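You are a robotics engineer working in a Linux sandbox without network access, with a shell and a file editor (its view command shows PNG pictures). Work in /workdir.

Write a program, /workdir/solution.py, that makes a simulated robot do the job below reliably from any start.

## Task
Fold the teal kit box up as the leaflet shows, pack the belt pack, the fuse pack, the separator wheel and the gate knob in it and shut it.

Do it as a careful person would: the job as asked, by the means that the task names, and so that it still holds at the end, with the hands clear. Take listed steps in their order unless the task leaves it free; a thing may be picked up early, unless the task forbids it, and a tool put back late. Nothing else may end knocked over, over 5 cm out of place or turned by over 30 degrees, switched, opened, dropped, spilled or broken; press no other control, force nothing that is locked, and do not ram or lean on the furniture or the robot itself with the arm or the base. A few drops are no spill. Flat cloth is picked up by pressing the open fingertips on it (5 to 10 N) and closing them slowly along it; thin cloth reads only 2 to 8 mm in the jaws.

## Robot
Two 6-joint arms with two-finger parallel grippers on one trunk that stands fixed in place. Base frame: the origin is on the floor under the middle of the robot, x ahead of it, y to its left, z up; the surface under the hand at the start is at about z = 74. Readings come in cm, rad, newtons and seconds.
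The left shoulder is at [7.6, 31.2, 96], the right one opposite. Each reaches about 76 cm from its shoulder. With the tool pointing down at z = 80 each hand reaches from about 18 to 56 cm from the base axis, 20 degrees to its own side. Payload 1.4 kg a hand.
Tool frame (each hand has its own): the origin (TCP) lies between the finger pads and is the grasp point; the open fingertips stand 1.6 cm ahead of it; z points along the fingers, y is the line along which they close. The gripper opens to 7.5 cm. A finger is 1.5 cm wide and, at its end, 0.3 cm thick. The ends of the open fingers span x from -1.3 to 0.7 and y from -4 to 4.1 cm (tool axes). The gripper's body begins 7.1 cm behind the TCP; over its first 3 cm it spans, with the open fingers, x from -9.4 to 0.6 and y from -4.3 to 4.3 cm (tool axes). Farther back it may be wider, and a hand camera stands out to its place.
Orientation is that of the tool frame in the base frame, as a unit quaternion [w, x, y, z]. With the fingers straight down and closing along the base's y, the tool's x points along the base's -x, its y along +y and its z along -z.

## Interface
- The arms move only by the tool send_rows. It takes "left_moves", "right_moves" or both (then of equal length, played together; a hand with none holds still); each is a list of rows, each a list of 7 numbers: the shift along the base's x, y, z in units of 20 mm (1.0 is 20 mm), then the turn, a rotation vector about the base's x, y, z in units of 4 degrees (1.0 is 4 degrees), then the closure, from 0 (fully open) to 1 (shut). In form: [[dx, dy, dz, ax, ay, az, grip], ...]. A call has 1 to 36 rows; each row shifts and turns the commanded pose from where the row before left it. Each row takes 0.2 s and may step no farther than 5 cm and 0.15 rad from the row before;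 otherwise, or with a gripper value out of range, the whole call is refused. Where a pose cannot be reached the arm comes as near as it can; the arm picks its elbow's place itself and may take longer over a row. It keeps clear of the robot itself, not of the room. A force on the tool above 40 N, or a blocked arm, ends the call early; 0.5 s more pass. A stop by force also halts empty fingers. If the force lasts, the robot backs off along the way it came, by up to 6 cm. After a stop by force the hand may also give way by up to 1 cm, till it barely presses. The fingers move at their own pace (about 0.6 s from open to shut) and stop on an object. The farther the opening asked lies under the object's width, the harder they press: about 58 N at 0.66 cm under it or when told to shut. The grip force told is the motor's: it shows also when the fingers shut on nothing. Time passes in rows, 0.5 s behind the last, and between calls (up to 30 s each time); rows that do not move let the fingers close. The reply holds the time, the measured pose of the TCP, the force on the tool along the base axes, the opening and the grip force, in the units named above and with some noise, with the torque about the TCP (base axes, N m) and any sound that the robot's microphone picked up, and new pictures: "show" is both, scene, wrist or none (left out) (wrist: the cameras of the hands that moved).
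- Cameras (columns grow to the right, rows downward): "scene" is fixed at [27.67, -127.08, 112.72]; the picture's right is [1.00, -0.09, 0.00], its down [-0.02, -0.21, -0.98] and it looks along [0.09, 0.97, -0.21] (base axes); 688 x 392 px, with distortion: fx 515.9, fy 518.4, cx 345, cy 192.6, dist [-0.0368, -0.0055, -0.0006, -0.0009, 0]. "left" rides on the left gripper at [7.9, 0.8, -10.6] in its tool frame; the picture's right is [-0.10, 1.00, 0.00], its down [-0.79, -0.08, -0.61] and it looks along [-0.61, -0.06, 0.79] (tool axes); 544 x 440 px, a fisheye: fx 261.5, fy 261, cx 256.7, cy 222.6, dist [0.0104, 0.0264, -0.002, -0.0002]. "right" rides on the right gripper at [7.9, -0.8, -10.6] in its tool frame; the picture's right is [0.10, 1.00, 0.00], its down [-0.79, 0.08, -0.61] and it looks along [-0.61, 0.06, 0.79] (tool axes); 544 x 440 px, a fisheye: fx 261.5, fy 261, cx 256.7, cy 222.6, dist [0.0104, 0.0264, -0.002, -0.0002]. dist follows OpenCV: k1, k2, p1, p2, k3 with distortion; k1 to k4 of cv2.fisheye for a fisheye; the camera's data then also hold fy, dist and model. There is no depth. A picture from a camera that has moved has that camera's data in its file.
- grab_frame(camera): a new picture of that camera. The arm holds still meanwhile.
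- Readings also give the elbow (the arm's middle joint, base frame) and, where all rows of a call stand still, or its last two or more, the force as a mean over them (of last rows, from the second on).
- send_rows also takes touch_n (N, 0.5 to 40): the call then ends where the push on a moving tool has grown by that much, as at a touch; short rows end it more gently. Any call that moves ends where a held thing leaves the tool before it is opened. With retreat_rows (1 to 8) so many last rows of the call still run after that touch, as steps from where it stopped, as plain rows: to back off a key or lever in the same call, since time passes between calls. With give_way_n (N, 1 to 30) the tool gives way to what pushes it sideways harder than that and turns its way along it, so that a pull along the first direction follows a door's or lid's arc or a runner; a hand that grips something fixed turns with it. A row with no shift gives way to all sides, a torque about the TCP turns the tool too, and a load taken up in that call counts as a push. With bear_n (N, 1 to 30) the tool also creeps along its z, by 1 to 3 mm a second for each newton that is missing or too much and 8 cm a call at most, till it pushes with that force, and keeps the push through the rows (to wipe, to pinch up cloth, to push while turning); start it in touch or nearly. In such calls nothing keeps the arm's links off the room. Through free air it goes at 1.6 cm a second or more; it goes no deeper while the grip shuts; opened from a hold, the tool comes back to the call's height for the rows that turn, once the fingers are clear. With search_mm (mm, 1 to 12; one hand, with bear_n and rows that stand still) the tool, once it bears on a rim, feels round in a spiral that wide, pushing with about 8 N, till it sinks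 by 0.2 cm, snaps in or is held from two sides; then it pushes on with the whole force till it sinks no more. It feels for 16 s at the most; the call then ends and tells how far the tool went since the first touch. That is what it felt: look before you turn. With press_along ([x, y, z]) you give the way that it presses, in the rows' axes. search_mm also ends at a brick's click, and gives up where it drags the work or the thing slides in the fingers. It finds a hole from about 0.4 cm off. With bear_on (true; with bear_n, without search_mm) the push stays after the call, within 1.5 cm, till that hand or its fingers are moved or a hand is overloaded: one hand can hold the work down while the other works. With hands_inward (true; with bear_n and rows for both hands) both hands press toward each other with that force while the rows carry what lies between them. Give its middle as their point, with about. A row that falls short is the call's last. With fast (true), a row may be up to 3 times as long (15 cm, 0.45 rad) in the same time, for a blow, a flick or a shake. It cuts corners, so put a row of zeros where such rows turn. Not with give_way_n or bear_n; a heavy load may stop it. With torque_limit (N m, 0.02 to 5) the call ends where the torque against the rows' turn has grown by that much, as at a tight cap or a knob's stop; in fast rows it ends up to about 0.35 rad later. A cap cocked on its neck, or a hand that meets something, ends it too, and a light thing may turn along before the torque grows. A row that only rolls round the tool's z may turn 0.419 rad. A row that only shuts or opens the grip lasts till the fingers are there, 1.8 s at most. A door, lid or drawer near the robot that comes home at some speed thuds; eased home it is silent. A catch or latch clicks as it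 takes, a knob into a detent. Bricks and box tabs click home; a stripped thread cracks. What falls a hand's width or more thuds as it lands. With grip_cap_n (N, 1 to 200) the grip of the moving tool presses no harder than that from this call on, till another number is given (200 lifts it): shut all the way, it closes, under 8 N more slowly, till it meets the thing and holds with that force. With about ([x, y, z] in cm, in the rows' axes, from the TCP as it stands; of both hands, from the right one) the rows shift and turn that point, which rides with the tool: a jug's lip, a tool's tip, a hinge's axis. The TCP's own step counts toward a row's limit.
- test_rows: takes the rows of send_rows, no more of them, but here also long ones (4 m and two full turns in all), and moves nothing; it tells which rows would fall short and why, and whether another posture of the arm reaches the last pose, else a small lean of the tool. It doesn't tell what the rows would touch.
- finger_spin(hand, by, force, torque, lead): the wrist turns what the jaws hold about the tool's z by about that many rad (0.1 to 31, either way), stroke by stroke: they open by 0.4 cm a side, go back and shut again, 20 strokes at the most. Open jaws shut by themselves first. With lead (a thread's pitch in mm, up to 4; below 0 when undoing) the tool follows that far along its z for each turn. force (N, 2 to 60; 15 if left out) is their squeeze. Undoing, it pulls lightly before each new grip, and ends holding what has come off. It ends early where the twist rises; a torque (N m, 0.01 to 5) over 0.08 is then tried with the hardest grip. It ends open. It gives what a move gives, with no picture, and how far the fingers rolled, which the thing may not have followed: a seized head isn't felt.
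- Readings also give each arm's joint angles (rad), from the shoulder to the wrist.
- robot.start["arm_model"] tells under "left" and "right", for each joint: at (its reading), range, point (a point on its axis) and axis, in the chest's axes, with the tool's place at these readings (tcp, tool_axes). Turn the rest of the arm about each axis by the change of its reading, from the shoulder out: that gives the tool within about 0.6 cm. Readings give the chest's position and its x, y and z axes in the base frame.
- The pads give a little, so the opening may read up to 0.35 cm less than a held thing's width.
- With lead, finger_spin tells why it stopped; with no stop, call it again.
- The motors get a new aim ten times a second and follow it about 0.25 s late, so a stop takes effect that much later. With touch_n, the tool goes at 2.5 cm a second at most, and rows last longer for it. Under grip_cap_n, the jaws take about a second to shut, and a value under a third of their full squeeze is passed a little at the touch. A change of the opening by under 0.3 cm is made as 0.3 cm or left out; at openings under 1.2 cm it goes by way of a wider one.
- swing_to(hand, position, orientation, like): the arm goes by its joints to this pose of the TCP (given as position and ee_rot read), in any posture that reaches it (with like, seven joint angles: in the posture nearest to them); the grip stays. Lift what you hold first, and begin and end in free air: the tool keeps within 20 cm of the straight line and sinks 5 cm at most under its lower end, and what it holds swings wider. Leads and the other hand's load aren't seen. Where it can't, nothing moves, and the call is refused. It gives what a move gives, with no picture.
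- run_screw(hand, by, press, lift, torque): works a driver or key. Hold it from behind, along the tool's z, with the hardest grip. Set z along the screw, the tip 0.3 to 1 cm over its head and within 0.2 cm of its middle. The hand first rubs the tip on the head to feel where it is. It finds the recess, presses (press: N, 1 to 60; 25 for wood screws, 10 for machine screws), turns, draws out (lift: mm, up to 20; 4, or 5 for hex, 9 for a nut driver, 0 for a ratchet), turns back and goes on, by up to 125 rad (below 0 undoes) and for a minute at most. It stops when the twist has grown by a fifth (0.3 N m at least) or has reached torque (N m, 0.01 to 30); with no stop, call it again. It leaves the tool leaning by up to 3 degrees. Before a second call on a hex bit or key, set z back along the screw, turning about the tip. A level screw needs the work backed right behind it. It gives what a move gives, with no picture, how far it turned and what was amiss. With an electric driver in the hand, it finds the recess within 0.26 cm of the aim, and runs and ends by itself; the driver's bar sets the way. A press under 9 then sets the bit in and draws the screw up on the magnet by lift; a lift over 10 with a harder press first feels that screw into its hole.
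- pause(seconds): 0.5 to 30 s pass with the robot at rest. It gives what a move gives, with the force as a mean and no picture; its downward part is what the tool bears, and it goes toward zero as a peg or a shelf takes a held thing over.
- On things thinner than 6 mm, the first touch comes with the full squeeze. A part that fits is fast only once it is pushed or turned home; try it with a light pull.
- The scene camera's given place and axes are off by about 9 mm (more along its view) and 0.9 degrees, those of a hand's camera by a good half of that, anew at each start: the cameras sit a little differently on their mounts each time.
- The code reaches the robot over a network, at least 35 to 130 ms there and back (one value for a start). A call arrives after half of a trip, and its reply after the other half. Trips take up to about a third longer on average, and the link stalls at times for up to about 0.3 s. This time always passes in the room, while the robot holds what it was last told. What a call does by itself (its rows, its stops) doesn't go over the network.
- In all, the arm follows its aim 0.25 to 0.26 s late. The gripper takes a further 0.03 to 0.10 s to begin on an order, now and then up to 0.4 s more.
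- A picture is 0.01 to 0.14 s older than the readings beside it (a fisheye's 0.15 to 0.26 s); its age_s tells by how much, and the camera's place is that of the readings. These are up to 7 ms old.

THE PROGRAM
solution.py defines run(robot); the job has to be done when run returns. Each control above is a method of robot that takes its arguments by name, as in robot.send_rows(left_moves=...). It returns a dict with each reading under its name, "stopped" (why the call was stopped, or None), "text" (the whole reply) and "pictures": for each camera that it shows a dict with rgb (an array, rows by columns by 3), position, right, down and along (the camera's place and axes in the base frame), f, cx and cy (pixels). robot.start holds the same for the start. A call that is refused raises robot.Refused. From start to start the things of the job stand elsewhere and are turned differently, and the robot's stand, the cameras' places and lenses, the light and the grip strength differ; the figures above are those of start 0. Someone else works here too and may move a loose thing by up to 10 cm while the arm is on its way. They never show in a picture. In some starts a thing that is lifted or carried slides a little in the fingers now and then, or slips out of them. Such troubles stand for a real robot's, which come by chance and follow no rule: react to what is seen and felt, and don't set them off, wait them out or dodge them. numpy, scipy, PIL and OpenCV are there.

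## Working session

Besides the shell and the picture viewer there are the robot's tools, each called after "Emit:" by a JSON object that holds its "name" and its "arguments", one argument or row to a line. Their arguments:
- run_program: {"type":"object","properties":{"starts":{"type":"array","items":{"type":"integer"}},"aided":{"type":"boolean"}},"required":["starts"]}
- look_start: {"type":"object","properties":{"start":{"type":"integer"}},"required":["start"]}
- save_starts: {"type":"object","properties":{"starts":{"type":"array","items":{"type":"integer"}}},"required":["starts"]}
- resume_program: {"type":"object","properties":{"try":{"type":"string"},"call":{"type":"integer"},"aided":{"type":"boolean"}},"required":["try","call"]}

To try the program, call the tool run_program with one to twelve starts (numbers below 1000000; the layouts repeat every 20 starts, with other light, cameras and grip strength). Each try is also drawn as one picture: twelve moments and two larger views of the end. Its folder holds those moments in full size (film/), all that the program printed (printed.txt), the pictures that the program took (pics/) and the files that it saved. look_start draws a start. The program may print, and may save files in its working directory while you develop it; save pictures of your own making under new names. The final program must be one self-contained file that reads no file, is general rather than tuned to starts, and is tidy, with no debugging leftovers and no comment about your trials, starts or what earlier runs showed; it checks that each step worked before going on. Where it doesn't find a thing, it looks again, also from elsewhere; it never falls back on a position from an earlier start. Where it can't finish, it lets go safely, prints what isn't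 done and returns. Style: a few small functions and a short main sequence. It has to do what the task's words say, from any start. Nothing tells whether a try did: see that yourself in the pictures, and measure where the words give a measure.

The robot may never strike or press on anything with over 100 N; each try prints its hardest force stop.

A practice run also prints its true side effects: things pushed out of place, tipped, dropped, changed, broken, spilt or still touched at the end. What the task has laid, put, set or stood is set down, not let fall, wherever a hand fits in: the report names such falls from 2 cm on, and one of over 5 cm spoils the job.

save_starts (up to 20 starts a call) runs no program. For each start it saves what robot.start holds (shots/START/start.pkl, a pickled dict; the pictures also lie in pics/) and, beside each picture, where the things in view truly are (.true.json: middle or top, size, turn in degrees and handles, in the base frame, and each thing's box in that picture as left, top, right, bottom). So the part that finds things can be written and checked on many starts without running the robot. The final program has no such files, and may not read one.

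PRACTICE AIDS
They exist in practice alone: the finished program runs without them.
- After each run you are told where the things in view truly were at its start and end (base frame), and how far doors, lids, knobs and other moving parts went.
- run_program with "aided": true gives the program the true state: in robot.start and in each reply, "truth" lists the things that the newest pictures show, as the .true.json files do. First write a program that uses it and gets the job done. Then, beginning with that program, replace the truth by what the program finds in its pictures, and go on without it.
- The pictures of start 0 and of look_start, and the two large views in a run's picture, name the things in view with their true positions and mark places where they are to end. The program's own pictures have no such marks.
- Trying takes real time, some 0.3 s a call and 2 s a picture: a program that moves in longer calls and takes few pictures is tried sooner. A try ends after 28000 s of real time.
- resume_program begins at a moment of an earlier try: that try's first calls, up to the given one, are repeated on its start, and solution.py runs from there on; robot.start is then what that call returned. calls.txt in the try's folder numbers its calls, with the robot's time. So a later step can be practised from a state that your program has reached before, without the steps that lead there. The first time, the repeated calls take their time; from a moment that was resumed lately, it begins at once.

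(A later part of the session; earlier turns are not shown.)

```bash
cd /workdir/dev; cat p5_things.py p7_lid.py p8_main.py
```

```text
# ---------------------------------------------------------------- moving the things

SHOULDERS = {"left": np.array([6.0, 31.0]), "right": np.array([6.0, -31.0])}
GRASP = hand_at((-0.7, 0, 0.35), 0, (-10, 0))  # the tool, from the middle of a thing's underside


def hand_for(place):
    return "left" if place[1] > -4 else "right"


def easy_lean(hand, place):
    """How a hand leans to reach far out, and to keep off the robot's own body close in."""
    way = place[:2] - SHOULDERS[hand]
    return (np.interp(place[0], (20, 30), (20, 0)), 0) - np.interp(np.linalg.norm(way), (42, 54, 62, 72), (0, 20, 36, 55)) * unit(way)


def reaching(hand, place, height):
    """A pose for the fingers' end anywhere on a hand's side of the bench."""
    s, (x, y) = OUTWARD[hand], place[:2] - SHOULDERS[hand]
    lean = easy_lean(hand, place) + (0, s * np.interp(place[0], (50, 58), (0, 10)))
    return hand_at((*place[:2], TABLE + height), np.clip(s * np.degrees(np.arctan2(y, x)) - 80, -112, -50) * s, lean)


def awkwardness(hand, places, margin):
    """By how many cm places miss lying a margin inside the patch where a hand can grasp at any yaw."""
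    outside = np.maximum(np.linalg.norm(places - SHOULDERS[hand], axis=-1) - 48, 34 - places[..., 0])
    return np.maximum(outside + margin, 0)


def glance(rig, bench, hand, name):
    """Looks for a thing from where a hand is, and notes all that it sees from near. Tells whether it saw it."""
    seen = sorted(sightings(rig.belief, rig.view(hand)), reverse=True)
    bench.places.update({thing: np.array(place) for doubt, thing, *place in seen if doubt < 1.5 or thing == name})
    note_things(rig, bench, seen)  # dbg
    return any(thing == name for _, thing, *_ in seen)


def seek(rig, bench, name):
    """Looks all over the bench for a thing."""
    bench.places.pop(name, None)
    for place in OVERVIEWS + [((30, 42, 92), -50, (5, 0)), ((44, 44, 90), 20, (-10, -10)), ((38, 14, 99), -10, (0, 0))]:
        for hand in HANDS:
            rig.move({hand: [station(hand, *place)]}, grip={hand: OPEN}, speed=14)
            found = glance(rig, bench, hand, name)
            rig.park(hand)
            if found:
                return
    raise Failed(f"the {name} was not found")


def hover(rig, bench, name, pose_at):
    """Brings a hand over a thing, and makes sure by a look from there that it is still where it was."""
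    before, hand = bench.places[name], hand_for(bench.places[name])
    rig.move({hand: [shift(0, 0, 8) @ pose_at(hand, before)]}, grip={hand: OPEN}, speed=14)
    if not glance(rig, bench, hand, name):
        rig.park(hand)
        seek(rig, bench, name)
    elif np.linalg.norm((bench.places[name] - before)[:2]) < 2:
        return hand
    raise Amiss(f"the {name} is not where it was")


def slide(rig, bench, name, zone):
    """Slides a thing under the fingertips, to where it is out of a zone and easy to grasp."""
    height = THINGS[name][0][2]
    hand = hover(rig, bench, name, lambda hand, place: reaching(hand, place, height))
    margin = ndimage.distance_transform_edt(~zone) - ndimage.distance_transform_edt(zone) - radius(name)
    way = bench.route(rig.belief, name, 50 * np.maximum(2.5 - margin, 0) + 15 * awkwardness(hand, GRID, 2.5))
    start = reaching(hand, bench.places[name], height)
    rig.move({hand: [shift(0, 0, z) @ start for z in (4, 0.8)]}, grip={hand: SHUT}, speed=6)
    rig.press(hand, inv(rig.box) @ start, 7)
    end, lead = apply(rig.pose(hand), TIP)[:2], np.zeros(2)
    grabbed = end - bench.places[name][:2]
    for place in way + way[-1:] * 3:
        if np.linalg.norm(place - end) > 0.8:
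            rig.move({hand: [reaching(hand, place + lead, height - 0.3)]}, speed=5, push={hand: -3 * Z})
            end = apply(rig.pose(hand), TIP)[:2]
            lead = np.clip(lead + 0.7 * (place - end), -5, 5)
    bench.places[name][:2] = end - grabbed
    rig.move({hand: [reaching(hand, end, height + z) for z in (0, 2, 8)]}, speed=6, grip={hand: [SHUT, SHUT, OPEN]})
    glance(rig, bench, hand, name)
    rig.park(hand)


def misplaced(bench, name, zone):
    """Whether a thing lies in a zone, or where it is hard to grasp."""
    place = bench.places[name][:2]
    return awkwardness(hand_for(place), place, 0) > 0 or (zone & (bench.distance(name) < radius(name))).any()


def clear(rig, bench, zone):
    """Slides the things out of a zone and within easy reach, the outermost first."""
    for _ in range(10):
        names = [name for name in bench.places if misplaced(bench, name, zone)]
        if not names:
            return
        with rig.trying():
            slide(rig, bench, max(names, key=lambda name: abs(bench.places[name][1])), zone)
    raise Failed("the things could not be got out of the way")


def grasp_pose(hand, name, place):
    """The tool's pose for grasping a thing across its width."""
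    length, width, _ = THINGS[name][0]
    way = place[:2] - SHOULDERS[hand]
    handy = np.degrees(np.arctan2(way[1], way[0])) - 15 * OUTWARD[hand]
    yaw = handy if length == width else handy + (place[2] - handy + 90) % 180 - 90
    return shift(*place[:2], TABLE) @ turn(Z, yaw) @ GRASP


def pick(rig, bench, name):
    """Grasps a thing and lifts it a little. Gives the hand that has it."""
    hand = hover(rig, bench, name, lambda hand, place: grasp_pose(hand, name, place))
    pose = grasp_pose(hand, name, bench.places[name])
    rig.move({hand: [shift(0, 0, 3) @ pose]}, speed=6)
    lag = between(rig.pose(hand), rig.goal[hand])[:3].clip(-0.7, 0.7)
    rig.move({hand: [shift(lag) @ pose]}, speed=4)
    rig.move({hand: [shift(lag) @ pose]}, grip={hand: SHUT}, grip_cap_n=35)
    note(rig, f"grasp {rig.now[hand + '_grip_width']}", [hand])  # dbg
    carry(rig, hand, name, [shift(0, 0, 1.8) @ pose], 4)
    return hand


def holds(rig, hand, name):
    return rig.grip[hand] == SHUT and abs(rig.now[hand + "_grip_width"] - THINGS[name][0][1]) < 0.9


def carry(rig, hand, name, poses, speed):
    """Moves a hand that holds a thing, and makes sure that it still does."""
    rig.move({hand: poses}, speed=speed, carrying=True)
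    if not holds(rig, hand, name):
        raise Amiss(f"the {name} is not in the fingers")


def set_down(rig, hand, name, pose):
    """Lowers a thing from above a pose of the hand till it rests, and lets go of it."""
    def at(height):
        return shift(0, 0, height) @ pose

    carry(rig, hand, name, [at(7), at(1)], 5)
    rig.move({hand: [at(-0.3)]}, speed=2, push={hand: -2 * Z})
    note(rig, f"set {rig.now[hand + '_grip_width']}", [hand])  # dbg
    rig.move({hand: [at(0)] * 4}, grip={hand: closure(THINGS[name][0][1] + 1.2)}, grip_cap_n=200)
    rig.move({hand: [at(3), at(9)]}, speed=6)
    rig.move({hand: [at(11)]}, grip={hand: OPEN})


def is_packed(rig, bench, name):
    """Whether a thing was last seen inside the box."""
    return name in bench.places and (np.abs(apply(inv(rig.box), (*bench.places[name][:2], TABLE))[:2] - (0, 1)) < (8.5, 8)).all()


def free_spot(rig, bench, name, yaw):
    """A thing's own place in the box or, if another one has fallen there, the nearest place with room for it."""
    (length, width, _), own = THINGS[name]
    spots = np.array([own, *itertools.product(np.linspace(-4.3, 3.6, 17), np.linspace(-3.5, 2.6, 13))])
    room, half = np.full(len(spots), 0.2), np.roll((length / 2, width / 2 + 0.7), yaw // 90)
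    cube = np.array(list(itertools.product(np.linspace(-0.5, 0.5, 5), repeat=3)))
    for other in set(THINGS) - {name}:
        if is_packed(rig, bench, other):
            x, y, direction = bench.places[other]
            body = apply(inv(rig.box) @ shift(x, y, TABLE) @ turn(Z, direction), cube * THINGS[other][0])[:, :2]
            room = np.minimum(room, (np.abs(body - spots[:, None]) - half).max(-1).min(1))
    return spots[np.argmax(room - 0.02 * np.linalg.norm(spots - own, axis=1))]


def put_in(rig, bench, hand, name):
    """Carries a thing over the front wall or the lid, and sets it down in the box."""
    length, width, _ = THINGS[name][0]
    yaw = 90 * (hand == "right" and length == width)
    held, place = turn(Z, yaw) @ GRASP, free_spot(rig, bench, name, yaw)
    way = [shift(place[0], -15, z) @ held for z in (2.5, 7.5)]
    if hand == "left":
        card = edge_points(rig.belief.angles())
        brink = card[card[:, 2] > 9, 1].min(initial=20) - 5.5
        way = [shift(0, 33, 2.5) @ held] + [shift(0, v, rig.headroom(hand)) @ turn(Y, -15) @ held for v in (30, brink)]
    carry(rig, hand, name, [rig.box @ pose for pose in [*way, shift(*place, 7.5) @ held]], 10)
    rig.look(hand)
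    set_down(rig, hand, name, rig.box @ shift(*place, CARD) @ held)
    if not glance(rig, bench, hand, name):
        del bench.places[name]
    rig.move({hand: [rig.box @ pose for pose in way[:0:-1]]}, speed=14)
    rig.park(hand)


def pack(rig, bench, name):
    """Gets a thing into the box. After a mishap it goes back on the bench, if it is still held, and the box is looked at."""
    for _ in range(8):
        if name not in bench.places:
            seek(rig, bench, name)
        if is_packed(rig, bench, name):
            return
        before, zone = bench.places[name], ndimage.binary_dilation(box_cover(rig.belief), iterations=5)
        with rig.trying():
            if misplaced(bench, name, zone):
                slide(rig, bench, name, zone)
            else:
                put_in(rig, bench, pick(rig, bench, name), name)
            continue
        for hand in HANDS:
            if holds(rig, hand, name):
                with rig.trying():
                    set_down(rig, hand, name, grasp_pose(hand, name, before))
                    rig.park(hand)
        inspect_lid(rig)
    raise Failed(f"the {name} could not be packed")


# ---------------------------------------------------------------- the lid

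LID = ("back", "lid", "flap")
LID_STATES = list(itertools.product((0, 12, 22, 32, 40, 48, 56, 64, 72, 81, 90), range(0, 91, 10)))
RIM_HOLD = hand_at((0, -7.2, 5.7), -35, (0, -35))
BACKSTOP = hand_at((0, 9.6, -CARD), 0, (0, 12))


def on_panel(name, v, off, back, lid, flap=0):
    """Height and place along the box of the point of a panel that is at v in the flat blank and `off` its inside."""
    return apply(panel_poses({"back": back, "lid": lid, "flap": flap})[name], (0, v, off))[1:]


def behind(back, lid, out=0):
    """The left hand's shut fingers behind the lid: a wedge under its end while it is low, then farther down on it."""
    lean = np.interp(back + lid, (15, 65, 180), (58, 32, 24))
    slope = max(back + lid, 107 - lean)
    v, z = on_panel("lid", 28.96, 0, back, lid) - polar(np.interp(back + lid, (75, 120), (3.5, 8)), slope) + polar(0.4, slope - 90)
    return hand_at((0, v + out, max(z, 1.5)), 0, (-5, lean))


def lift_lid(rig):
    """Pinches the flap and lifts the flat lid by it, so that it stays ajar."""
    def pinch(back, along=2.2):
        lid, flap = max(rig.angle("lid") - back, 0), rig.angle("flap") - 0.45 * back
        return hand_at((0, *on_panel("flap", 28.96 + along, 0, back, lid, flap)), 0, (0, 90 - flap - lid - back))

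    enter(rig, "left", pinch(0, 8), 0.5)
    rig.go("left", pinch(0, 6), pinch(0), speed=4)
    rig.go("left", pinch(0), grip=SHUT, grip_cap_n=12)
    note(rig, f"pinched {rig.now['left_grip_width']}", ["left"])  # dbg
    rig.go("left", *map(pinch, (10, 20, 30, 40, 50, 62)), speed=4)
    rig.wait(5)
    rig.go("left", pinch(46), pinch(30), speed=4)
    rig.go("left", pinch(30), grip=0.5, grip_cap_n=200)
    rig.go("left", pinch(30, 7), speed=5)
    rig.belief.expect("back", 22, 6)
    rig.belief.expect("lid", 0, 4)


def push_lid(rig, back, lid):
    """Pushes the lid from behind, from where it stands to these angles."""
    now = rig.angle("back"), max(rig.angle("lid"), 0)
    start = behind(*now, 5)
    rig.go("left", shift(0, 0, max(0, 10 - apply(start, TIP)[2])) @ start, start, grip=SHUT)
    way = np.linspace(now, (back, max(lid, now[1])), 9)
    rig.go("left", *[behind(*angles) for angles in way], speed=4, push=[0 * Y] + [-1.5 * Y] * 8)
    note(rig, "pushed", ["left"], cam="right")  # dbg


def raise_back(rig):
    """Folds the back wall up; it springs back about half way, with the lid standing on it."""
    hold(rig, "right", RIM_HOLD, 12)
    if rig.angle("back") < 12:
        lift_lid(rig)
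    else:
        push_lid(rig, 88, 40)
        rig.wait(5)
        rig.go("left", behind(75, 32), behind(62, 26), behind(45, 18, 2), behind(45, 18, 9), speed=6)
    rig.park("left", "right")


def jaws(upper, lower, up=0):
    """The right hand's pose and closure with its fingers' ends at two points (v, z) of the box's middle plane."""
    v, z = np.subtract(upper, lower)
    gap = min(np.hypot(v, z) - 0.3, 7.5)
    return finger_at((0, *upper), 0, (0, -np.degrees(np.arctan2(z, v))), 1, gap) @ shift(0, 0, -up), closure(gap)


def corner(lid, flap, on_lid, on_flap, ahead):
    """Points on the outside of the lid and of its flap, so far from the crease between them."""
    return (on_panel("lid", 28.96 - on_lid, -0.25, 90, lid) + (ahead, 0),
            on_panel("flap", 28.96 + on_flap, -0.3, 90, lid, flap) + (ahead, 0))


def tuck_flap(rig):
    """Brings the lid down, bends its flap in behind the front wall and presses it home."""
    hold(rig, "right", RIM_HOLD, 12)
    push_lid(rig, 90, 48)
    rig.go("right", shift(0, -3, 1.5) @ RIM_HOLD, hand_at((0, -15, 10), 0, (0, -25)), speed=6)
    rig.go("left", behind(90, 55), behind(90, 66), speed=3, push=-Z)
    note(rig, "down", ["left"], cam="right")  # dbg
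    first = corner(65, rig.angle("flap") + 8, 2.6, 2.3, -0.5)
    rig.go("right", hand_at((0, -14, 16), 0, (0, -25)), jaws(*first, up=4)[0], grip=jaws(*first)[1], speed=6)
    rig.go("right", jaws(*first)[0], speed=3)
    note(rig, "touch", ["right"], cam="right left", side=1)  # dbg
    rig.go("left", shift(0, 2, 2.5) @ behind(90, 64), *[shift(0, v, z) @ BACKSTOP for v, z in ((2, 10), (0.7, 2), (0, 0.8))], speed=6)
    rig.press("left", BACKSTOP, 12)
    note(rig, "corner", cam="right left")  # dbg
    ahead = rig.tip("left")[1] - 9.1
    upper, lower = corner(64, 116, 3.5, 2.7, ahead)
    for push in 2, 3, 4, 5:
        rig.play("right", [(*jaws(upper, lower), push * Y)], 2)
        note(rig, "in", ["right"], cam="right left", side=1)  # dbg
        if rig.tip("right", 1)[1] > upper[0] - 0.3:
            break
    upper, lower = corner(81, 106, 3.3, 2.3, ahead)
    rig.play("right", [(*jaws(*corner(74, 114, 3.5, 2.5, ahead)), push * Y - Z), (*jaws(upper, lower), (push - 1) * Y - Z)], 2)
    note(rig, "tucked", ["right"], cam="right left scene", side=1)  # dbg
    home = (ahead - 3.8, 5.6), (ahead - 11.4, 4)
    rig.play("right", [(*jaws(upper, (ahead + v, 6.4)), -Z) for v in (-7.4, -8.4, -9.6, -10.8)] + [(*jaws(*home), -3 * Z)], 2)
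    note(rig, "home", ["right"], cam="right left", side=1)  # dbg
    rig.go("right", jaws(*home, 7)[0], speed=3)
    rig.go("left", *[shift(0, v, z) @ BACKSTOP for v, z in ((0, 0.5), (3, 2), (5, 12))], speed=4)
    rig.park("left", "right")


def inspect_lid(rig):
    inspect(rig, "right", (2, -8), LID, [(90, 90, 90)] + [(*state, rig.angle("flap")) for state in LID_STATES], 22)


def work_lid(rig, bench, how, done, failure):
    def work(_):
        if rig.angle("back") < 12:
            bring_box(rig, bench, 38, -4)
        how(rig)

    repeat(rig, done, work, lambda: inspect_lid(rig), failure)


# ---------------------------------------------------------------- the job

def fold_up(rig, bench):
    """The leaflet's steps up to the standing back wall. The box is slid to where the hands reach each crease."""
    fold(rig, bench, "far side", (bench.far, -11.5), (84, 108))
    fold(rig, bench, "near side", (bench.near, -11.5), (84, 108))
    for half, place in ("near", (bench.near, -11.5)), ("far", (bench.far, -9)):
        for end in "back", "front":
            fold(rig, bench, f"{half} {end} ear", place, (72, 112))
    lock_front(rig, bench)
    fold(rig, bench, "far wing", (bench.far, -9), (90, 115))
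    fold(rig, bench, "near wing", (bench.near, -10.5), (90, 115))
    fold(rig, bench, "flap", (39.5, -10.5), (55, 90))
    work_lid(rig, bench, raise_back, lambda: rig.angle("back") > 30, "the back wall does not stay up")


def shut(rig, bench):
    work_lid(rig, bench, tuck_flap, lambda: min(map(rig.angle, LID)) > 82, "the lid does not stay shut")


def job(rig, bench):  # dbg
    fold_up(rig, bench)  # dbg
    for name in THINGS:  # dbg
        pack(rig, bench, name)  # dbg
        mark(rig, bench, name[:4])  # dbg
    shut(rig, bench)  # dbg


def run(robot):
    rig = Rig(robot)
    left = ["fold the box", *(f"pack the {name}" for name in THINGS), "shut the lid"]
    try:
        bench = survey(rig)
        fold_up(rig, bench)
        left.pop(0)
        for name in THINGS:
            pack(rig, bench, name)
            left.pop(0)
        shut(rig, bench)
        print("The box is folded, packed and shut.")
    except Exception as why:
        print(f"Giving up: {why}. Not done: {', '.join(left)}.")
        with contextlib.suppress(Failed, robot.Refused):
            rig.withdraw()
```

```bash
cd /workdir/dev; cat p6_fold.py; cat dbg.py
```

```text
# ---------------------------------------------------------------- folding

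FRONT = ("front", "rim", "inner")
FRONT_STATES = [(90, 90, 90)] + [(front, *rest) for front in (0, 10, 25, 40, 52, 64)
                                 for rest in ((0, 0), (14, 3), (26, 3), (40, 10), (45, 35), (52, 60))]


def repeat(rig, done, work, check, failure):
    """Works at a step, and again for as long as the check shows that it is not done."""
    if failure in rig.robot.skip: return  # dbg
    for attempt in range(6):
        if done():
            rig.robot.skip.add(failure)  # dbg
            return
        with rig.trying():
            work(attempt)
        with rig.trying():
            check()
        mark(rig, None, failure.split(" does")[0].split(" do ")[0][4:].replace(" ", "_") + "_" * attempt)  # dbg
    if not done():
        raise Failed(failure)


def enter(rig, hand, pose, grip):
    """Brings a hand from its own side to above a pose, and has a look from there."""
    up = shift(0, 0, rig.headroom(hand) - apply(pose, TIP)[2]) @ pose
    rig.go(hand, shift(0, 8 * OUTWARD[hand], 0) @ up, up, grip=grip, speed=14)
    rig.look(hand)


def hold(rig, hand, pose, force, brace=0 * Z):
    """Holds the card down with the shut fingers, and braces it sideways against the other hand."""
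    enter(rig, hand, pose, SHUT)
    rig.go(hand, shift(0, 0, 0.8) @ pose)
    rig.press(hand, pose, force)
    rig.go(hand, shift(0, 0, -0.2) @ pose, push=rig.push[hand] + brace, speed=3)


def inspect(rig, hand, point, creases, choices, height=14):
    """Measures the box's place and the angles of some creases, from above a point of it."""
    for further in 0, 4, 8:
        target = apply(rig.box, (point[0], point[1] + further * OUTWARD[hand], 0))
        way = target[:2] - SHOULDERS[hand]
        lean = -np.interp(np.linalg.norm(way) + height + further, (46, 78), (0, 35)) * unit(way)
        above = hand_at(target, -4 * further * OUTWARD[hand], lean) @ shift(-3, 0, -height - further)
        rig.move({hand: [shift(max(0, 32 - above[0, 3]), 0, 0) @ above]}, grip={hand: OPEN}, speed=14)
        rig.belief.loosen(1, 2)
        if rig.belief.measure(rig.view(hand), creases, choices):
            compare(rig, "seen")  # dbg
            return rig.park(hand)
    raise Failed("the box does not look as it should")


def drag(rig, goal):
    """Slides the box along the bench under both hands, set as far apart as the flat panels let them."""
    spots = 27 if rig.angle("flap") < 15 else 23, -16 if max(map(rig.angle, FRONT)) < 12 else -2.5

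    def pads(place, height):
        left, right = apply(box_at(*place), [(0, v, height) for v in spots])
        return {"left": hand_at(left, -45, easy_lean("left", left) + (0, 15)),
                "right": hand_at(right, 25, easy_lean("right", right) + (0, -12))}

    def tips():
        return np.array([apply(rig.pose(hand), TIP)[:2] @ (1, 1j) for hand in HANDS])

    rig.move({hand: [pose] for hand, pose in pads(rig.belief.place, rig.headroom("left")).items()}, grip=dict.fromkeys(HANDS, SHUT), speed=14)
    for hand in HANDS:
        rig.look(hand)
    aim = place = rig.belief.place
    rig.move({hand: [pose] for hand, pose in pads(place, 1).items()})
    for hand, pose in pads(place, CARD).items():
        rig.press(hand, inv(rig.box) @ pose, 8)
    held = (tips() - place[:2] @ (1, 1j)) / np.exp(1j * np.radians(place[2]))
    for _ in range(3):
        way = np.linspace(aim, aim + goal - place, 4)[1:]
        rig.move({hand: [pads(p, CARD - 0.3)[hand] for p in way] for hand in HANDS}, speed=5, push=dict(rig.push))
        angle = np.angle(np.diff(tips()) / np.diff(held))[0]
        middle = tips().mean() - held.mean() * np.exp(1j * angle)
        aim, place = way[-1], np.array([middle.real, middle.imag, np.degrees(angle)])
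        if np.abs((goal - place) / (0.5, 0.7, 2)).max() < 1:
            break
    rig.belief.x[BOX_PART] = place
    rig.move({hand: [shift(0, 0, z) @ rig.pose(hand) for z in (1, 10)] for hand in HANDS})
    rig.belief.loosen(2, 5)
    for hand in HANDS:
        rig.look(hand)
    compare(rig, "dragged")  # dbg
    rig.park(*HANDS)


def bring_box(rig, bench, x, y):
    """Gets the box to a place, square to the robot, with nothing in the way of the work."""
    goal = np.array([x, y, 0])
    for attempt in range(4):
        way = (goal - rig.belief.place) / (1.2, 2, 4.5)
        if np.abs(way).max() < 1 + 0.2 * attempt:
            return
        zone = (np.abs(GRID - ((bench.far + bench.near) / 2, -1)) < ((bench.near - bench.far) / 2 + 17, 32)).all(-1)
        for place in np.linspace(rig.belief.place, goal, 6):
            zone |= cover(apply(box_at(*place), edge_points(rig.belief.angles(), -1)))
        clear(rig, bench, zone)
        drag(rig, goal + way.clip(-1, 1) * (0.6, 0.6, 2))  # a little farther, as the fingers creep on the card


class Flap:
    """A panel beside a flat one, as a hand works on it."""

    def __init__(self, hand, spot, out, length, lean, aside=0):
        """`spot` is on the crease and `out` points across it; the wrist leans outward and aside."""
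        self.hand, self.length, self.lean, self.aside = hand, length, lean, aside
        self.spot, self.out = np.r_[spot, 0.0], np.r_[out, 0.0]
        self.yaw = -90 * OUTWARD[hand] * abs(out[0])
        self.side = int(np.sign(hand_at((0, 0, 0), self.yaw)[:3, 1] @ self.out))

    def at(self, x, z, gap=7.5, lean=0):
        """The outer finger's end x outside the crease and z above it."""
        lean = self.aside * OUTWARD[self.hand] * Y + (self.lean + lean) * self.out
        return finger_at(self.spot + x * self.out + z * Z, self.yaw, lean[:2], self.side, gap)

    def finger(self, rig):
        """Where the outer finger's end is: how far outside the crease, and how far above it."""
        tip = rig.tip(self.hand, self.side) - self.spot
        return np.array([tip @ self.out, tip[2]])

    def lift(self, rig):
        """Leans a fingertip on the flat panel's edge and draws it up by friction, so that it stays ajar."""
        hand, length = self.hand, self.length
        rig.go(hand, self.at(length + 1, 0.8), grip=OPEN)
        rig.press(hand, self.at(length + 1, -CARD), 11)
        note(rig, "down", [hand], side=self.side)  # dbg
        rise = np.clip(self.finger(rig)[1] + 0.35, -0.4, 0.5)

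        def edge(angle, off=0):  # the finger has to slant like a ramp, or the edge creeps off its end
            return self.at(*polar(length, angle) + (off, rise if angle else -CARD - 0.2), lean=10 - self.lean)

        for up in rig.push[hand][2] + 1.5 * np.arange(10):  # eases off till the finger slides along the bench to the edge
            rig.go(hand, self.at(length, -CARD - 0.2), push=up * Z - 7 * self.out, speed=3)
            if self.finger(rig)[0] < length:
                break
        note(rig, f"slid {up:.0f}", [hand], side=self.side)  # dbg
        rig.go(hand, edge(0), push=(up - 6) * Z - 7 * self.out, speed=1.5)
        rig.go(hand, edge(9), push=-10 * self.out, speed=1)
        note(rig, "edge", [hand], side=self.side)  # dbg
        off = self.finger(rig)[0] - length
        if abs(off) < 1.5:
            rig.go(hand, edge(22, off), push=-9.5 * self.out, speed=0.7)
            rig.go(hand, edge(35, off), edge(48, off), push=-9 * self.out, speed=2)
            note(rig, "lifted", [hand], side=self.side)  # dbg
        if abs(off) >= 1.5 or self.finger(rig)[0] < polar(length, 48)[0] + off - 2.2:
            raise Amiss("the finger slipped off the card's edge")
        rig.go(hand, edge(35, off), self.at(length + 1 + off, 2.2), speed=4)

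    def bend(self, rig, angle):
        """Pushes the panel from ajar over to `angle`, holds it there a while and lets it spring back."""
        hand, length, height = self.hand, self.length, self.length - 2
        rig.go(hand, self.at(length + 1, 2.2), self.at(length + 0.9, 0.1), grip=OPEN, push=[0 * Z, -2 * Z], speed=5)
        rig.go(hand, *[self.at(*polar(length, a) - (0, 1.1)) for a in (17, 30, 45, 60, 70)], self.at(0.8, height, 6, 4),
               self.at(0, height, 4.5, 8), grip=[OPEN] * 5 + [0.2, 0.4], push=-4 * self.out, speed=4)
        x = height / np.tan(np.radians(min(angle, 115)))
        for push in 2, 4, 6, 8:
            rig.go(hand, self.at(x, height, 3, 10), grip=0.6, push=-push * self.out, speed=4)
            note(rig, "over", [hand], side=self.side, cam=hand)  # dbg
            if self.finger(rig)[0] < x + 0.5:
                break
        if angle > 135:  # from here on the finger has to push down, or it would slide off the edge
            rig.go(hand, self.at(*polar(length - 1.7, 135), 3, 10), push=-0.55 * push * self.out - 3 * Z, speed=4)
            for more in range(-8, 15, 2):
                rig.go(hand, self.at(*polar(length - 1.7, angle + more), 3, 10), speed=2,
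                       push=-0.3 * push * self.out - (6.5 + more / 4) * Z)
                if np.angle(self.finger(rig) @ (1, 1j), deg=True) % 360 > angle - 5:
                    break
            note(rig, f"down {more}", [hand], side=self.side, cam=hand)  # dbg
        rig.wait(8)
        note(rig, "bent", [hand], side=self.side, cam=hand)  # dbg
        rig.go(hand, self.at(x, height, 3, 10), self.at(0, height, 4, 5), self.at(2, height, 5), self.at(2, length + 1.5, 5),
               grip=[0.6, closure(4), closure(5), closure(5)], speed=5)


# For each flap: how it is worked on, how the other hand holds the card, and how far it has to be bent to stay up.
FLAPS = {
    "far side": (Flap("right", (9.65, -1), (1, 0), 5.5, 9, 22), hand_at((-1.5, 3, CARD), -110, (-20, 22)), 149),
    "near side": (Flap("left", (-9.65, 1), (-1, 0), 5.5, 6, 23), hand_at((3, -5, CARD), 45, (0, -38)), 149),
    "far wing": (Flap("left", (9.24, 22.8), (1, 0), 4.62, 9, 26), hand_at((-2.5, 17.8, CARD), 125, (-11, -34)), 165),
    "near wing": (Flap("right", (-9.24, 21.6), (-1, 0), 4.62, 6, 19), hand_at((2.5, 27.7, CARD), -15, (-7, 40)), 165),
    "flap": (Flap("left", (0, 28.96), (0, 1), 4.59, 12), hand_at((0, 18, CARD), 0, (0, -25)), 110),
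}


# For each ear: the hand that sweeps it, and its first and last yaw and lean. It leans away from the ear, to push low.
EARS = {
    "near back ear": ("left", (54, -8, 18), (50, 16, 18)),
    "near front ear": ("right", (-82, -8, -18), (-72, 16, -18)),
    "far back ear": ("left", (78, 2, 25), (66, -20, 18)),
    "far front ear": ("right", (-88, 7, -20), (-88, -16, -18)),
}


def fold_flap(rig, crease, attempt):
    flap, holder, angle = FLAPS[crease]
    hands = ("right", "left") if flap.spot[1] < 10 else ("left", "right")
    for hand in hands:
        if hand == flap.hand:
            enter(rig, hand, flap.at(flap.length + 1, 0), OPEN)
        else:
            hold(rig, hand, holder, 24, 5 * flap.out)
    if rig.angle(crease) < 14:
        flap.lift(rig)
    bent_before = rig.angle(crease) > 0.42 * angle
    flap.bend(rig, min(angle + bent_before * (3 + 2 * attempt), 170))
    for ear in hanging_on([crease])[1:]:  # the flat panels bend a side's ears outward as it goes over
        rig.belief.expect(ear, -22, 10)
    rig.park(*hands[::-1])


def fold_ear(rig, crease, attempt):
    """Sweeps an ear round its upright crease, from outside to well past square."""
    s, e = (1 if "far" in crease else -1), (1 if "back" in crease else -1)
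    hand, first, last = EARS[crease]

    def at(angle, reach=4.6, z=1.0):
        beyond, inside = polar(reach, angle)
        yaw, *lean = first + np.subtract(last, first) * np.interp(angle, (-50, -20, 30, 150), (0.35, 0, 0, 1))
        return hand_at((s * (9.65 - inside), e * (7.8 + beyond), z), yaw, lean)

    def push(angle):
        beyond, inside = polar(1.3 * (angle > 0), angle + 90)
        return -s * inside, e * beyond, 0

    hold(rig, OTHER[hand], hand_at((0, -16, CARD), 20, (0, -15)) if e > 0 else hand_at((0, 21, CARD), -20, (0, 15)), 14)
    out = 3.4 - polar(5.95, min(rig.angle(crease), 0))[1]
    start, angles = at(-np.degrees(np.arctan2(out, 3)), np.hypot(out, 3), 1.5), np.linspace(-20, 166, 13)
    enter(rig, hand, start, SHUT)
    rig.go(hand, start, speed=6)
    rig.go(hand, *map(at, angles), push=list(map(push, angles)), speed=4)
    note(rig, "ear", [hand], cam=hand)  # dbg
    rig.go(hand, *map(at, (145, 125, 105, 85, 65)), at(65, z=8), speed=6)
    rig.park(hand, OTHER[hand])


def stand_sides(rig):
    """Pushes the side walls upright: folding the ears leaves them leaning outward."""
    def at(s, out, z):
        return hand_at((s * (9.65 + out), -7, z), 90, (0, -25))

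    enter(rig, "right", at(1, 3, 0), SHUT)
    for s in 1, -1:
        rig.go("right", at(s, 3, rig.headroom("right")), at(s, 3, 3.5))
        rig.go("right", at(s, 1.2, 3.5), at(s, 0.3, 3.5), push=[0 * X, -4 * s * X], speed=4)
        rig.wait(2)
        note(rig, "nudge", ["right"], cam="right")  # dbg
        rig.go("right", at(s, 0.8, 3.5), at(s, 2, 3.5), at(s, 2, rig.headroom("right")), speed=4)
        rig.belief.expect("far side" if s > 0 else "near side", 88, 3)


def astride(x, z, outer, lean=15, push=(0, 0)):
    """The inner finger's end x outside the front crease and z above it, the other one at least `outer` outside it."""
    gap = min(max(0, outer - x - 0.3) / np.cos(np.radians(lean)), 7.5)
    return finger_at((0, -8.17 - x, z), 0, (0, -lean), 1, gap), closure(gap), (0, -push[0], push[1])


def pinching(gap, z, up=0):
    """The jaws across the front wall, with the inner wall between them."""
    return hand_at((-0.8, -8.4 + gap / 2, z), 0, (-6, 0)), closure(gap), (0, 0, up)


def raise_front(rig):
    """Pushes the front wall up from flat, and the inner wall over till it is level."""
    rim = Flap("right", (0, -13.66), (0, -1), 5.94, 12)
    enter(rig, "right", rim.at(7, 0), OPEN)
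    if edge_points(rig.belief.angles())[EDGE_PANEL == list(PANELS).index("inner"), 2].max() < 1.3:
        rim.lift(rig)
    rig.go("right", rim.at(7.5, 6), speed=6)
    rig.play("right", [astride(13.5, 6, 0), astride(13, 0.2, 0)], 6)
    rig.play("right", [astride(11.3, 0.2, 0, push=(-3, 0))]
             + [astride(*polar(11.43, a) + (0.3, -1.8 - a / 150), 0.7, push=(-3, 0)) for a in (20, 35, 50, 65, 80, 90)], 4)
    note(rig, "up", ["right"], side=1, cam="left")  # dbg
    rig.play("right", [astride(*polar(2.4 + a / 100, a) + (0, 5.6), 2, push=polar(3, a + 90)) for a in range(105, 181, 15)], 3)


def raise_bent_front(rig):
    """Pushes the front wall up with the outer finger, after a try that has left the inner wall bent over."""
    def outer(x, z):
        return finger_at((0, -8.17 - x, z), 0, (0, -30), -1), OPEN, (0, 0, 0)

    x, z = polar(4.4, rig.angle("front")) + (2, -0.7)
    enter(rig, "right", outer(x, 0)[0], OPEN)
    arc = [polar(4.4, a) + (0.4, -0.5) for a in np.linspace(rig.angle("front") + 5, 90, 5)]
    rig.play("right", [outer(x, max(z, 0.3)), *[outer(*point) for point in arc], astride(-3.4, 6.5, 0.5)], 3)


def roll_front(rig):
    """Rolls the inner wall over the ears, pinches it to the front wall and strokes it down into place."""
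    hold(rig, "left", hand_at((-0.3, 4.6, CARD), 55, (-5, 27)), 22)
    fresh = rig.angle("rim") + rig.angle("inner") < 65
    stand_sides(rig)
    if fresh:
        raise_front(rig)
    else:
        raise_bent_front(rig)
    note(rig, "over", ["right"], side=1, cam="left")  # dbg
    rig.play("right", [astride(*polar(3.4, a) + (-0.68, 5.49) - polar(0.3, a + 90), 0.7 + fresh * slack, lean, (0, -4))
                       for a, slack, lean in ((195, 0.8, 15), (210, 0.4, 11), (225, 0, 7.5))]
             + [pinching(3.3, 2), pinching(3.2, 1.3)], 2)
    note(rig, "low", ["right"], side=1, cam="left")  # dbg
    if rig.tip("right", 1)[1] < -6.6 or rig.tip("right")[2] > 2.8:
        raise Amiss("the inner wall did not go down")
    for gap, z in (2.6, 1.3), (2.2, 1.5), (1.8, 1.8), (1.4, 2.2), (0.9, 2.8):
        rig.play("right", [pinching(gap, z, 2)] * 2, 1)
    note(rig, f"pinch {rig.now['right_grip_width']}", ["right"], side=1, cam="left")  # dbg
    rig.go("right", *[pinching(0.9, 2.8)[0]] * 6, grip=SHUT, grip_cap_n=10)
    rig.play("right", [(pinching(0.9, z)[0], SHUT, -push * Z) for z, push in ((2.4, 4), (2, 7), (1.6, 9), (1.2, 11))], 1)
    note(rig, f"stroked {rig.now['right_grip_width']}", ["right"], side=1, cam="left")  # dbg
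    rig.go("right", *[pinching(0.9, 0.7)[0]] * 5, push=-4 * Z, grip=closure(1.5), grip_cap_n=200)
    rig.go("right", *[pinching(1, z)[0] for z in (1.2, 1.2, 8)], grip=0.6, speed=5)
    note(rig, f"released", ["right"], side=1, cam="left")  # dbg
    rig.park("right", "left")


def seat_tabs(rig):
    """Presses on the inner edge of the front wall's top, here and there, till the tabs click home."""
    enter(rig, "right", hand_at((-5, -7.7, 0), 90), SHUT)
    for v in -7.75, -8.15, -7.4:
        for u in -5, 5:
            pose = hand_at((u, v, 5.8), 90)
            rig.go("right", shift(0, 0, 2.5) @ pose, shift(0, 0, 0.5) @ pose, speed=5)
            rig.press("right", pose, 28 if v < -8 else 20)
            note(rig, f"seat {rig.clicks}", ["right"], cam="right")  # dbg
            rig.go("right", pose, shift(0, 0, 2.5) @ pose, speed=4)
        if rig.clicks:
            break
    rig.park("right")


def lock_front(rig, bench):
    """Folds the double front wall and locks it."""
    def check():
        inspect(rig, "right", (0, -6), FRONT, FRONT_STATES)

    def work(_):
        if rig.angle("front") < 80:
            bring_box(rig, bench, bench.far, -9)
            rig.clicks = 0
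            roll_front(rig)
            check()
            mark(rig, None, "rolled")  # dbg
        if rig.angle("front") > 80:
            seat_tabs(rig)

    repeat(rig, lambda: rig.angle("front") > 80 and rig.clicks, work, check, "the front wall does not lock")
    for crease in *FRONT, "near front ear", "far front ear":
        rig.belief.expect(crease, 90, 0.5)


def fold(rig, bench, crease, place, wanted):
    """Folds a crease, with the box at a place that suits it, so that it stays between two angles."""
    middle = np.mean(PANELS[crease][3], 0).clip((-9.5, -6), (9.5, 28))

    def work(attempt):
        bring_box(rig, bench, *place)
        (fold_flap if crease in FLAPS else fold_ear)(rig, crease, attempt)

    def check():
        inspect(rig, "left" if middle[1] > 3 else "right", middle, [crease], np.c_[-66 * (crease in EARS):125:6])

    repeat(rig, lambda: wanted[0] < rig.angle(crease) < wanted[1], work, check, f"the {crease} does not stay folded")


# ---- development helpers
import pickle, time
np.set_printoptions(precision=2, suppress=True, linewidth=170)
TRUE_NAMES = {"front wall": "front", "wall top": "rim", "inner wall": "inner", "back wall": "back", "lid": "lid", "lid flap": "flap",
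              "left side": "near side", "right side": "far side", "left lid wing": "near wing", "right lid wing": "far wing",
              "left front ear": "near front ear", "right front ear": "far front ear", "left back ear": "near back ear", "right back ear": "far back ear"}

def true_angles(truth):
    return {TRUE_NAMES[t["name"][13:]]: t["now"] for t in truth or [] if t["name"][13:] in TRUE_NAMES and "now" in t}

def true_box(truth):
    for t in truth or []:
        if t["name"] == "teal kit box":
            return t["centre"], t["yaw"], t.get("tilt")

def overlay(belief, view, x=None, scale=1):
    im = cv2.resize(view.picture["rgb"][..., ::-1], None, fx=scale, fy=scale, interpolation=cv2.INTER_CUBIC)
    x = belief.x if x is None else x
    poses = panel_poses(belief.angles(x)); stack = np.array(list(poses.values()))[EDGE_PANEL]
    pts = np.einsum("nij,nj->ni", stack[:, :3, :3], EDGE_POINTS) + stack[:, :3, 3]
    C = inv(belief.camera(view, x)) @ belief.box(x)
    vis = first_hit(poses, inv(C)[:3, 3], pts) > 0.99
    for p, cut in zip(project(view.picture, apply(C, pts[vis])), EDGE_CUT[vis]):
        cv2.circle(im, tuple(np.int32((p + .5) * scale - .5)), 1, (0, 0, 255) if cut else (255, 0, 255), -1)
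    return im

class Logged:
    """Records every call for offline study."""
    def __init__(self, robot):
        self._r, self.start, self.Refused = robot, robot.start, robot.Refused
        self.log = [("start", {}, robot.start)]
        self.angles, self.boxtrue, self.n = true_angles(robot.start.get("truth")), true_box(robot.start.get("truth")), 0
        self.marks = {}; self.n0 = 0; self.shown = {}; self.told = {}; self.skip = set()
    def __getattr__(self, name):
        def call(**kw):
            r = getattr(self._r, name)(**kw)
            self.n += 1
            self.log.append((name, kw, r))
            if r.get("pictures"):
                self.fresh = true_angles(r.get("truth")); self.angles.update(self.fresh); self.boxtrue = true_box(r.get("truth")) or self.boxtrue
            odd = [x for x in r.get("text", "").split("\n") if x and not x.startswith(("left_", "right_", "time_s", "chest", "left joints", "right joints", "taken", "stops so far"))]
            if odd or r.get("stopped"): print("   !", self.n + self.n0, [x[:150].replace("out of reach, approached as far as the arm can", "") for x in odd] or r.get("stopped"))
            return r
        return call

def vec(v, n=1): return '(' + ' '.join('%g' % (round(float(x), n) + 0) for x in v) + ')'

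def note(rig, tag, hands=HANDS, cam=None, side=0, gap=7.5):
    R = rig.robot
    s = "%3d %-10s" % (R.n + getattr(R, "n0", 0), tag)
    for h in hands:
        P = TIP + [0, side * (rig.now[h + "_grip_width"] / 2 + .15), 0]
        aim, tip = apply(inv(rig.box) @ rig.goal[h], P), apply(inv(rig.box) @ rig.pose(h), P)
        s += " %s %s off %s F %s" % (h[0], vec(tip), vec(tip - aim), vec(rig.box[:3, :3].T @ rig.now[h + "_force"], 0))
    if cam:
        for c in cam.split() if R.start.get('truth') or STATE else (): R.grab_frame(camera=c)
        s += " | " + " ".join("%s=%.0f" % ("".join(w[:2] for w in k.split()), v) for k, v in R.angles.items() if abs(v - R.told.get(k, 0)) > 2.5) + " " + str(R.boxtrue and vec([*R.boxtrue[0][:2], R.boxtrue[1], R.boxtrue[2] or 0]))
        R.told.update({k: v for k, v in R.angles.items() if abs(v - R.told.get(k, 0)) > 2.5})
    print(s)

def short(k): return "".join(w[:2] for w in k.split())

def compare(rig, tag):
    R = rig.robot; B = rig.belief; A = B.angles()
    show = [k for k in CREASES if abs(R.angles.get(k, 0) - A[k]) > 2.5 or abs(A[k] - R.shown.get(k, 0)) > 3]
    R.shown.update({k: A[k] for k in show})
    print("%3d %-8s t %.0f box %s true %s |" % (R.n + R.n0, tag, rig.now["time_s"], vec(B.place), R.boxtrue and vec([*R.boxtrue[0][:2], R.boxtrue[1]])),
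          " ".join("%s %.0f/%.0f" % (short(k), R.angles.get(k, 0), A[k]) for k in show), "|", *SEEN[-3:])
    SEEN.clear()

def note_things(rig, bench, seen):
    T = {t["name"]: t for t in rig.robot.log[-1][2].get("truth") or []}
    print("%3d things" % (rig.robot.n + rig.robot.n0), *["%s d%.1f (%.1f %.1f %.0f) %s" % (n[:4], d, x, y, a, vec(np.array([x, y]) - T[n]["centre"][:2]) if n in T else "") for d, n, x, y, a in seen])

def mark(rig, bench, name):
    """Remembers the state for resume_program."""
    R = rig.robot; bench = R.bench = bench or R.bench
    n = R.n + R.n0
    R.marks[name] = pickle.loads(pickle.dumps(dict(n=n, x=rig.belief.x, cov=rig.belief.cov, loose=rig.belief.loose, aim=rig.aim, grip=rig.grip, goal=rig.goal, push=rig.push, clicks=rig.clicks,
                         skip=R.skip, angles=R.angles, model={"arm_model": R.model["arm_model"], "chest position": R.model["chest position"]}, bench=bench.__dict__)))
    print("@", name, n)

def restore(rig, state):
    rig.belief.x, rig.belief.cov, rig.belief.loose = state["x"], state["cov"], state["loose"]
    rig.aim, rig.grip, rig.goal, rig.push, rig.clicks = (state[k] for k in ("aim", "grip", "goal", "push", "clicks"))
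    bench = Bench.__new__(Bench); bench.__dict__.update(state["bench"])
    return bench

_print = print
def print(*a, **k):
    _print(*a, **k, file=_out, flush=True) if QUIET else _print(*a, **k)
    if QUIET and str(a[0]).startswith(("Again", "FAILED", "DONE")): _print(*a, **k)
QUIET = False

def run(robot):
    import base64, zlib, traceback
    global QUIET, _out; QUIET = True; _out = open("out.txt", "w")
    R = Logged(robot)
    R.model = robot.start
    state = STATE and pickle.loads(zlib.decompress(base64.b64decode(STATE)))
    if state:
        R.model = state["model"]; R.start = dict(robot.start, **R.model); R.n0 = state["n"]; R.angles = dict(state["angles"]); R.skip = state.get("skip", set())
    rig = Rig(R)
    try:
        bench = restore(rig, state) if state else survey(rig)
        if not state: compare(rig, "survey"); mark(rig, bench, "survey")
        R.bench = bench
        main(rig, bench)
        print("DONE")
    except Exception as why:
        print("FAILED", [f"{f.name}:{f.lineno}" for f in traceback.extract_tb(why.__traceback__)], repr(why))
    finally:
        for _, _, r in R.log:
            for p in r.get("pictures", {}).values(): p["rgb"] = cv2.imencode(".png", p["rgb"])[1] if p["rgb"].ndim == 3 else p["rgb"]
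        pickle.dump(R.log, open("log.pkl", "wb")); pickle.dump(R.marks, open("marks.pkl", "wb"))

SEEN = []
```

```bash
cd /workdir; ls; ls start0 start0/pics; ls runs | tail -12; ls runs/075_start43; ls runs/075_start43/pics | head -30; ls shots | head
```

```text
dev
pics
runs
shots
solution.py
start0
start0:
pics

start0/pics:
000_left.json
000_left.png
000_right.json
000_right.png
000_scene.json
000_scene.png
072_start49
072_start55
073_start49
074_start49
075_start39
075_start43
075_start48
075_start50
075_start52
075_start58
075_start61
075_start69
calls.txt
film
film.png
log.pkl
marks.pkl
out.txt
pics
printed.txt
solution.py
000_left.json
000_left.png
000_right.json
000_right.png
000_scene.json
000_scene.png
003_left.json
003_left.png
005_right.json
005_right.png
009_left.json
009_left.png
011_right.json
011_right.png
015_left.json
015_left.png
017_right.json
017_right.png
020_left.json
020_left.png
023_right.json
023_right.png
026_left.json
026_left.png
029_right.json
029_right.png
032_left.json
032_left.png
034_right.json
034_right.png
0
1
10
11
12
13
14
15
16
17
```

View /workdir/start0/pics/000_scene.png

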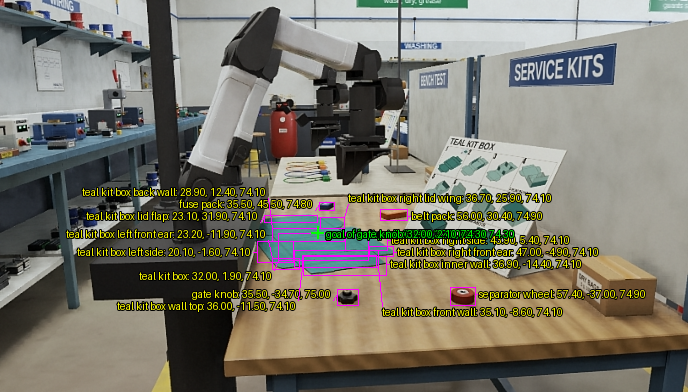

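```bash
cd /workdir; ls pics | head; ls dev | tr '\n' ' '; grep -il leaflet dev/* 2>/dev/null | head -20; ls /tmp/*.png | head -30
```

```text
a.png
b.png
all.py base.py bench53.pkl cal53.pkl calib.pkl cam.py dall.sh dbg.py dry.py e1.py e10.py e11.py e12.py e13.py e14.py e15.py e16.py e17.py e18.py e19.py e2.py e20.py e21.py e22.py e23.py e24.py e25.py e26.py e27.py e28.py e29.py e3.py e30.py e31.py e32.py e33.py e34.py e35.py e36.py e37.py e38.py e39.py e4.py e40.py e41.py e42.py e43.py e44.py e45.py e5.py e6.py e7.py e8.py e9.py ed.py errmodel.py film.py flatfit.py lg.py lib.py lifts.py median.npy mk.py mont.py old old_p2.txt opt.py outline.py p1_geometry.py p2_belief.py p3_rig.py p4_bench.py p5_things.py p6_fold.py p7_lid.py p8_main.py pr.sh probe.pkl show.py t1.py t10.py t11.py t12.py t13.py t14.py t15.py t16.py t17.py t18.py t19.py t2.py t20.py t21.py t22.py t23.py t24.py t25.py t26.py t27.py t28.py t29.py t3.py t30.py t31.py t32.py t33.py t34.py t35.py t36.py t37.py t38.py t39.py t4.py t5.py t6.py t7.py t8.py t9.py tips.py tips2.py tr.py zoom.py dev/e1.py
dev/p4_bench.py
dev/p8_main.py
/tmp/a.png
```

```bash
cd /workdir; cat dev/e1.py | head -40; ls runs | head -8; ls runs/002*/ runs/002*/pics | head -60
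```

```text
def run(robot):
    d = Dev(robot)
    try:
        d.go(left=([36, 20, 96], DOWN), right=([36, -10, 96], DOWN), show="both"); d.tell("a")
        print(d.now["text"]); print(d.now.keys())
        d.go(right=([36, -10, 96], DOWN)); d.tell("same")
        d.go(right=([36, -10, 96], DOWN)); d.tell("same")
        for dz in (0.2, 0.4, 0.6, 0.8, 1.0, 0.8, 0.6, 0.4, 0.2, 0):
            d.go(right=([36 + dz, -10 + dz, 96 + dz], DOWN)); d.tell("step %.1f" % dz)
        r = d.call("grab_frame", camera="right"); print(r.keys(), r["text"])
        d.go(left=([34, 15, 104], DOWN), right=([36, -2, 104], DOWN), show="both"); d.tell("b")
        d.go(left=([34, 35, 100], DOWN), right=([40, -5, 104], rot("y", -60) @ DOWN), show="both"); d.tell("leaflet")
        d.go(right=([40, -5, 95], rot("y", -80) @ DOWN), show="both"); d.tell("leaflet")
        d.go(right=([36, -5, 92], DOWN), show="both"); d.tell("down")
        d.go(left=([36, 14, 100], rot("z", -90) @ rot("y", -50) @ DOWN), show="both"); d.tell("look")
        d.go(right=([36, -5, 92], DOWN, 1), left=([36, 14, 94], rot("z", -90) @ rot("y", -70) @ DOWN), show="both"); d.tell("look")
        d.go(right=([36, -5, 92], rot("z", -80) @ DOWN, 1), left=([36, 14, 94], rot("z", -90) @ rot("y", -70) @ DOWN), show="both"); d.tell("look")
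    finally:
        d.save()
002_start2
003_start2
003_start6
004_start2
005_start2
006_start2
007_start2
008_start2
runs/002_start2/:
calls.txt
film
film.png
log.pkl
pics
printed.txt
solution.py

runs/002_start2/pics:
000_left.json
000_left.png
000_right.json
000_right.png
000_scene.json
000_scene.png
001_left.json
001_left.png
001_right.json
001_right.png
001_scene.json
001_scene.png
016_right.json
016_right.png
017_left.json
017_left.png
017_right.json
017_right.png
017_scene.json
017_scene.png
018_left.json
018_left.png
018_right.json
018_right.png
018_scene.json
018_scene.png
019_right.json
019_right.png
019_scene.json
019_scene.png
020_right.json
020_right.png
020_scene.json
020_scene.png
021_left.json
021_left.png
021_scene.json
021_scene.png
022_left.json
022_left.png
022_right.json
022_right.png
022_scene.json
022_scene.png
023_left.json
023_left.png
023_right.json
023_right.png
023_scene.json
023_scene.png
```

```bash
cd /workdir; python3 -c "
import cv2
a=cv2.imread('runs/002_start2/pics/018_right.png'); b=cv2.imread('runs/002_start2/pics/019_right.png')
import numpy as np
im=np.hstack([a,b]); cv2.imwrite('/tmp/a.png', cv2.resize(im,None,fx=1.7,fy=1.7,interpolation=cv2.INTER_CUBIC))"
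```

```text
(no output)
```

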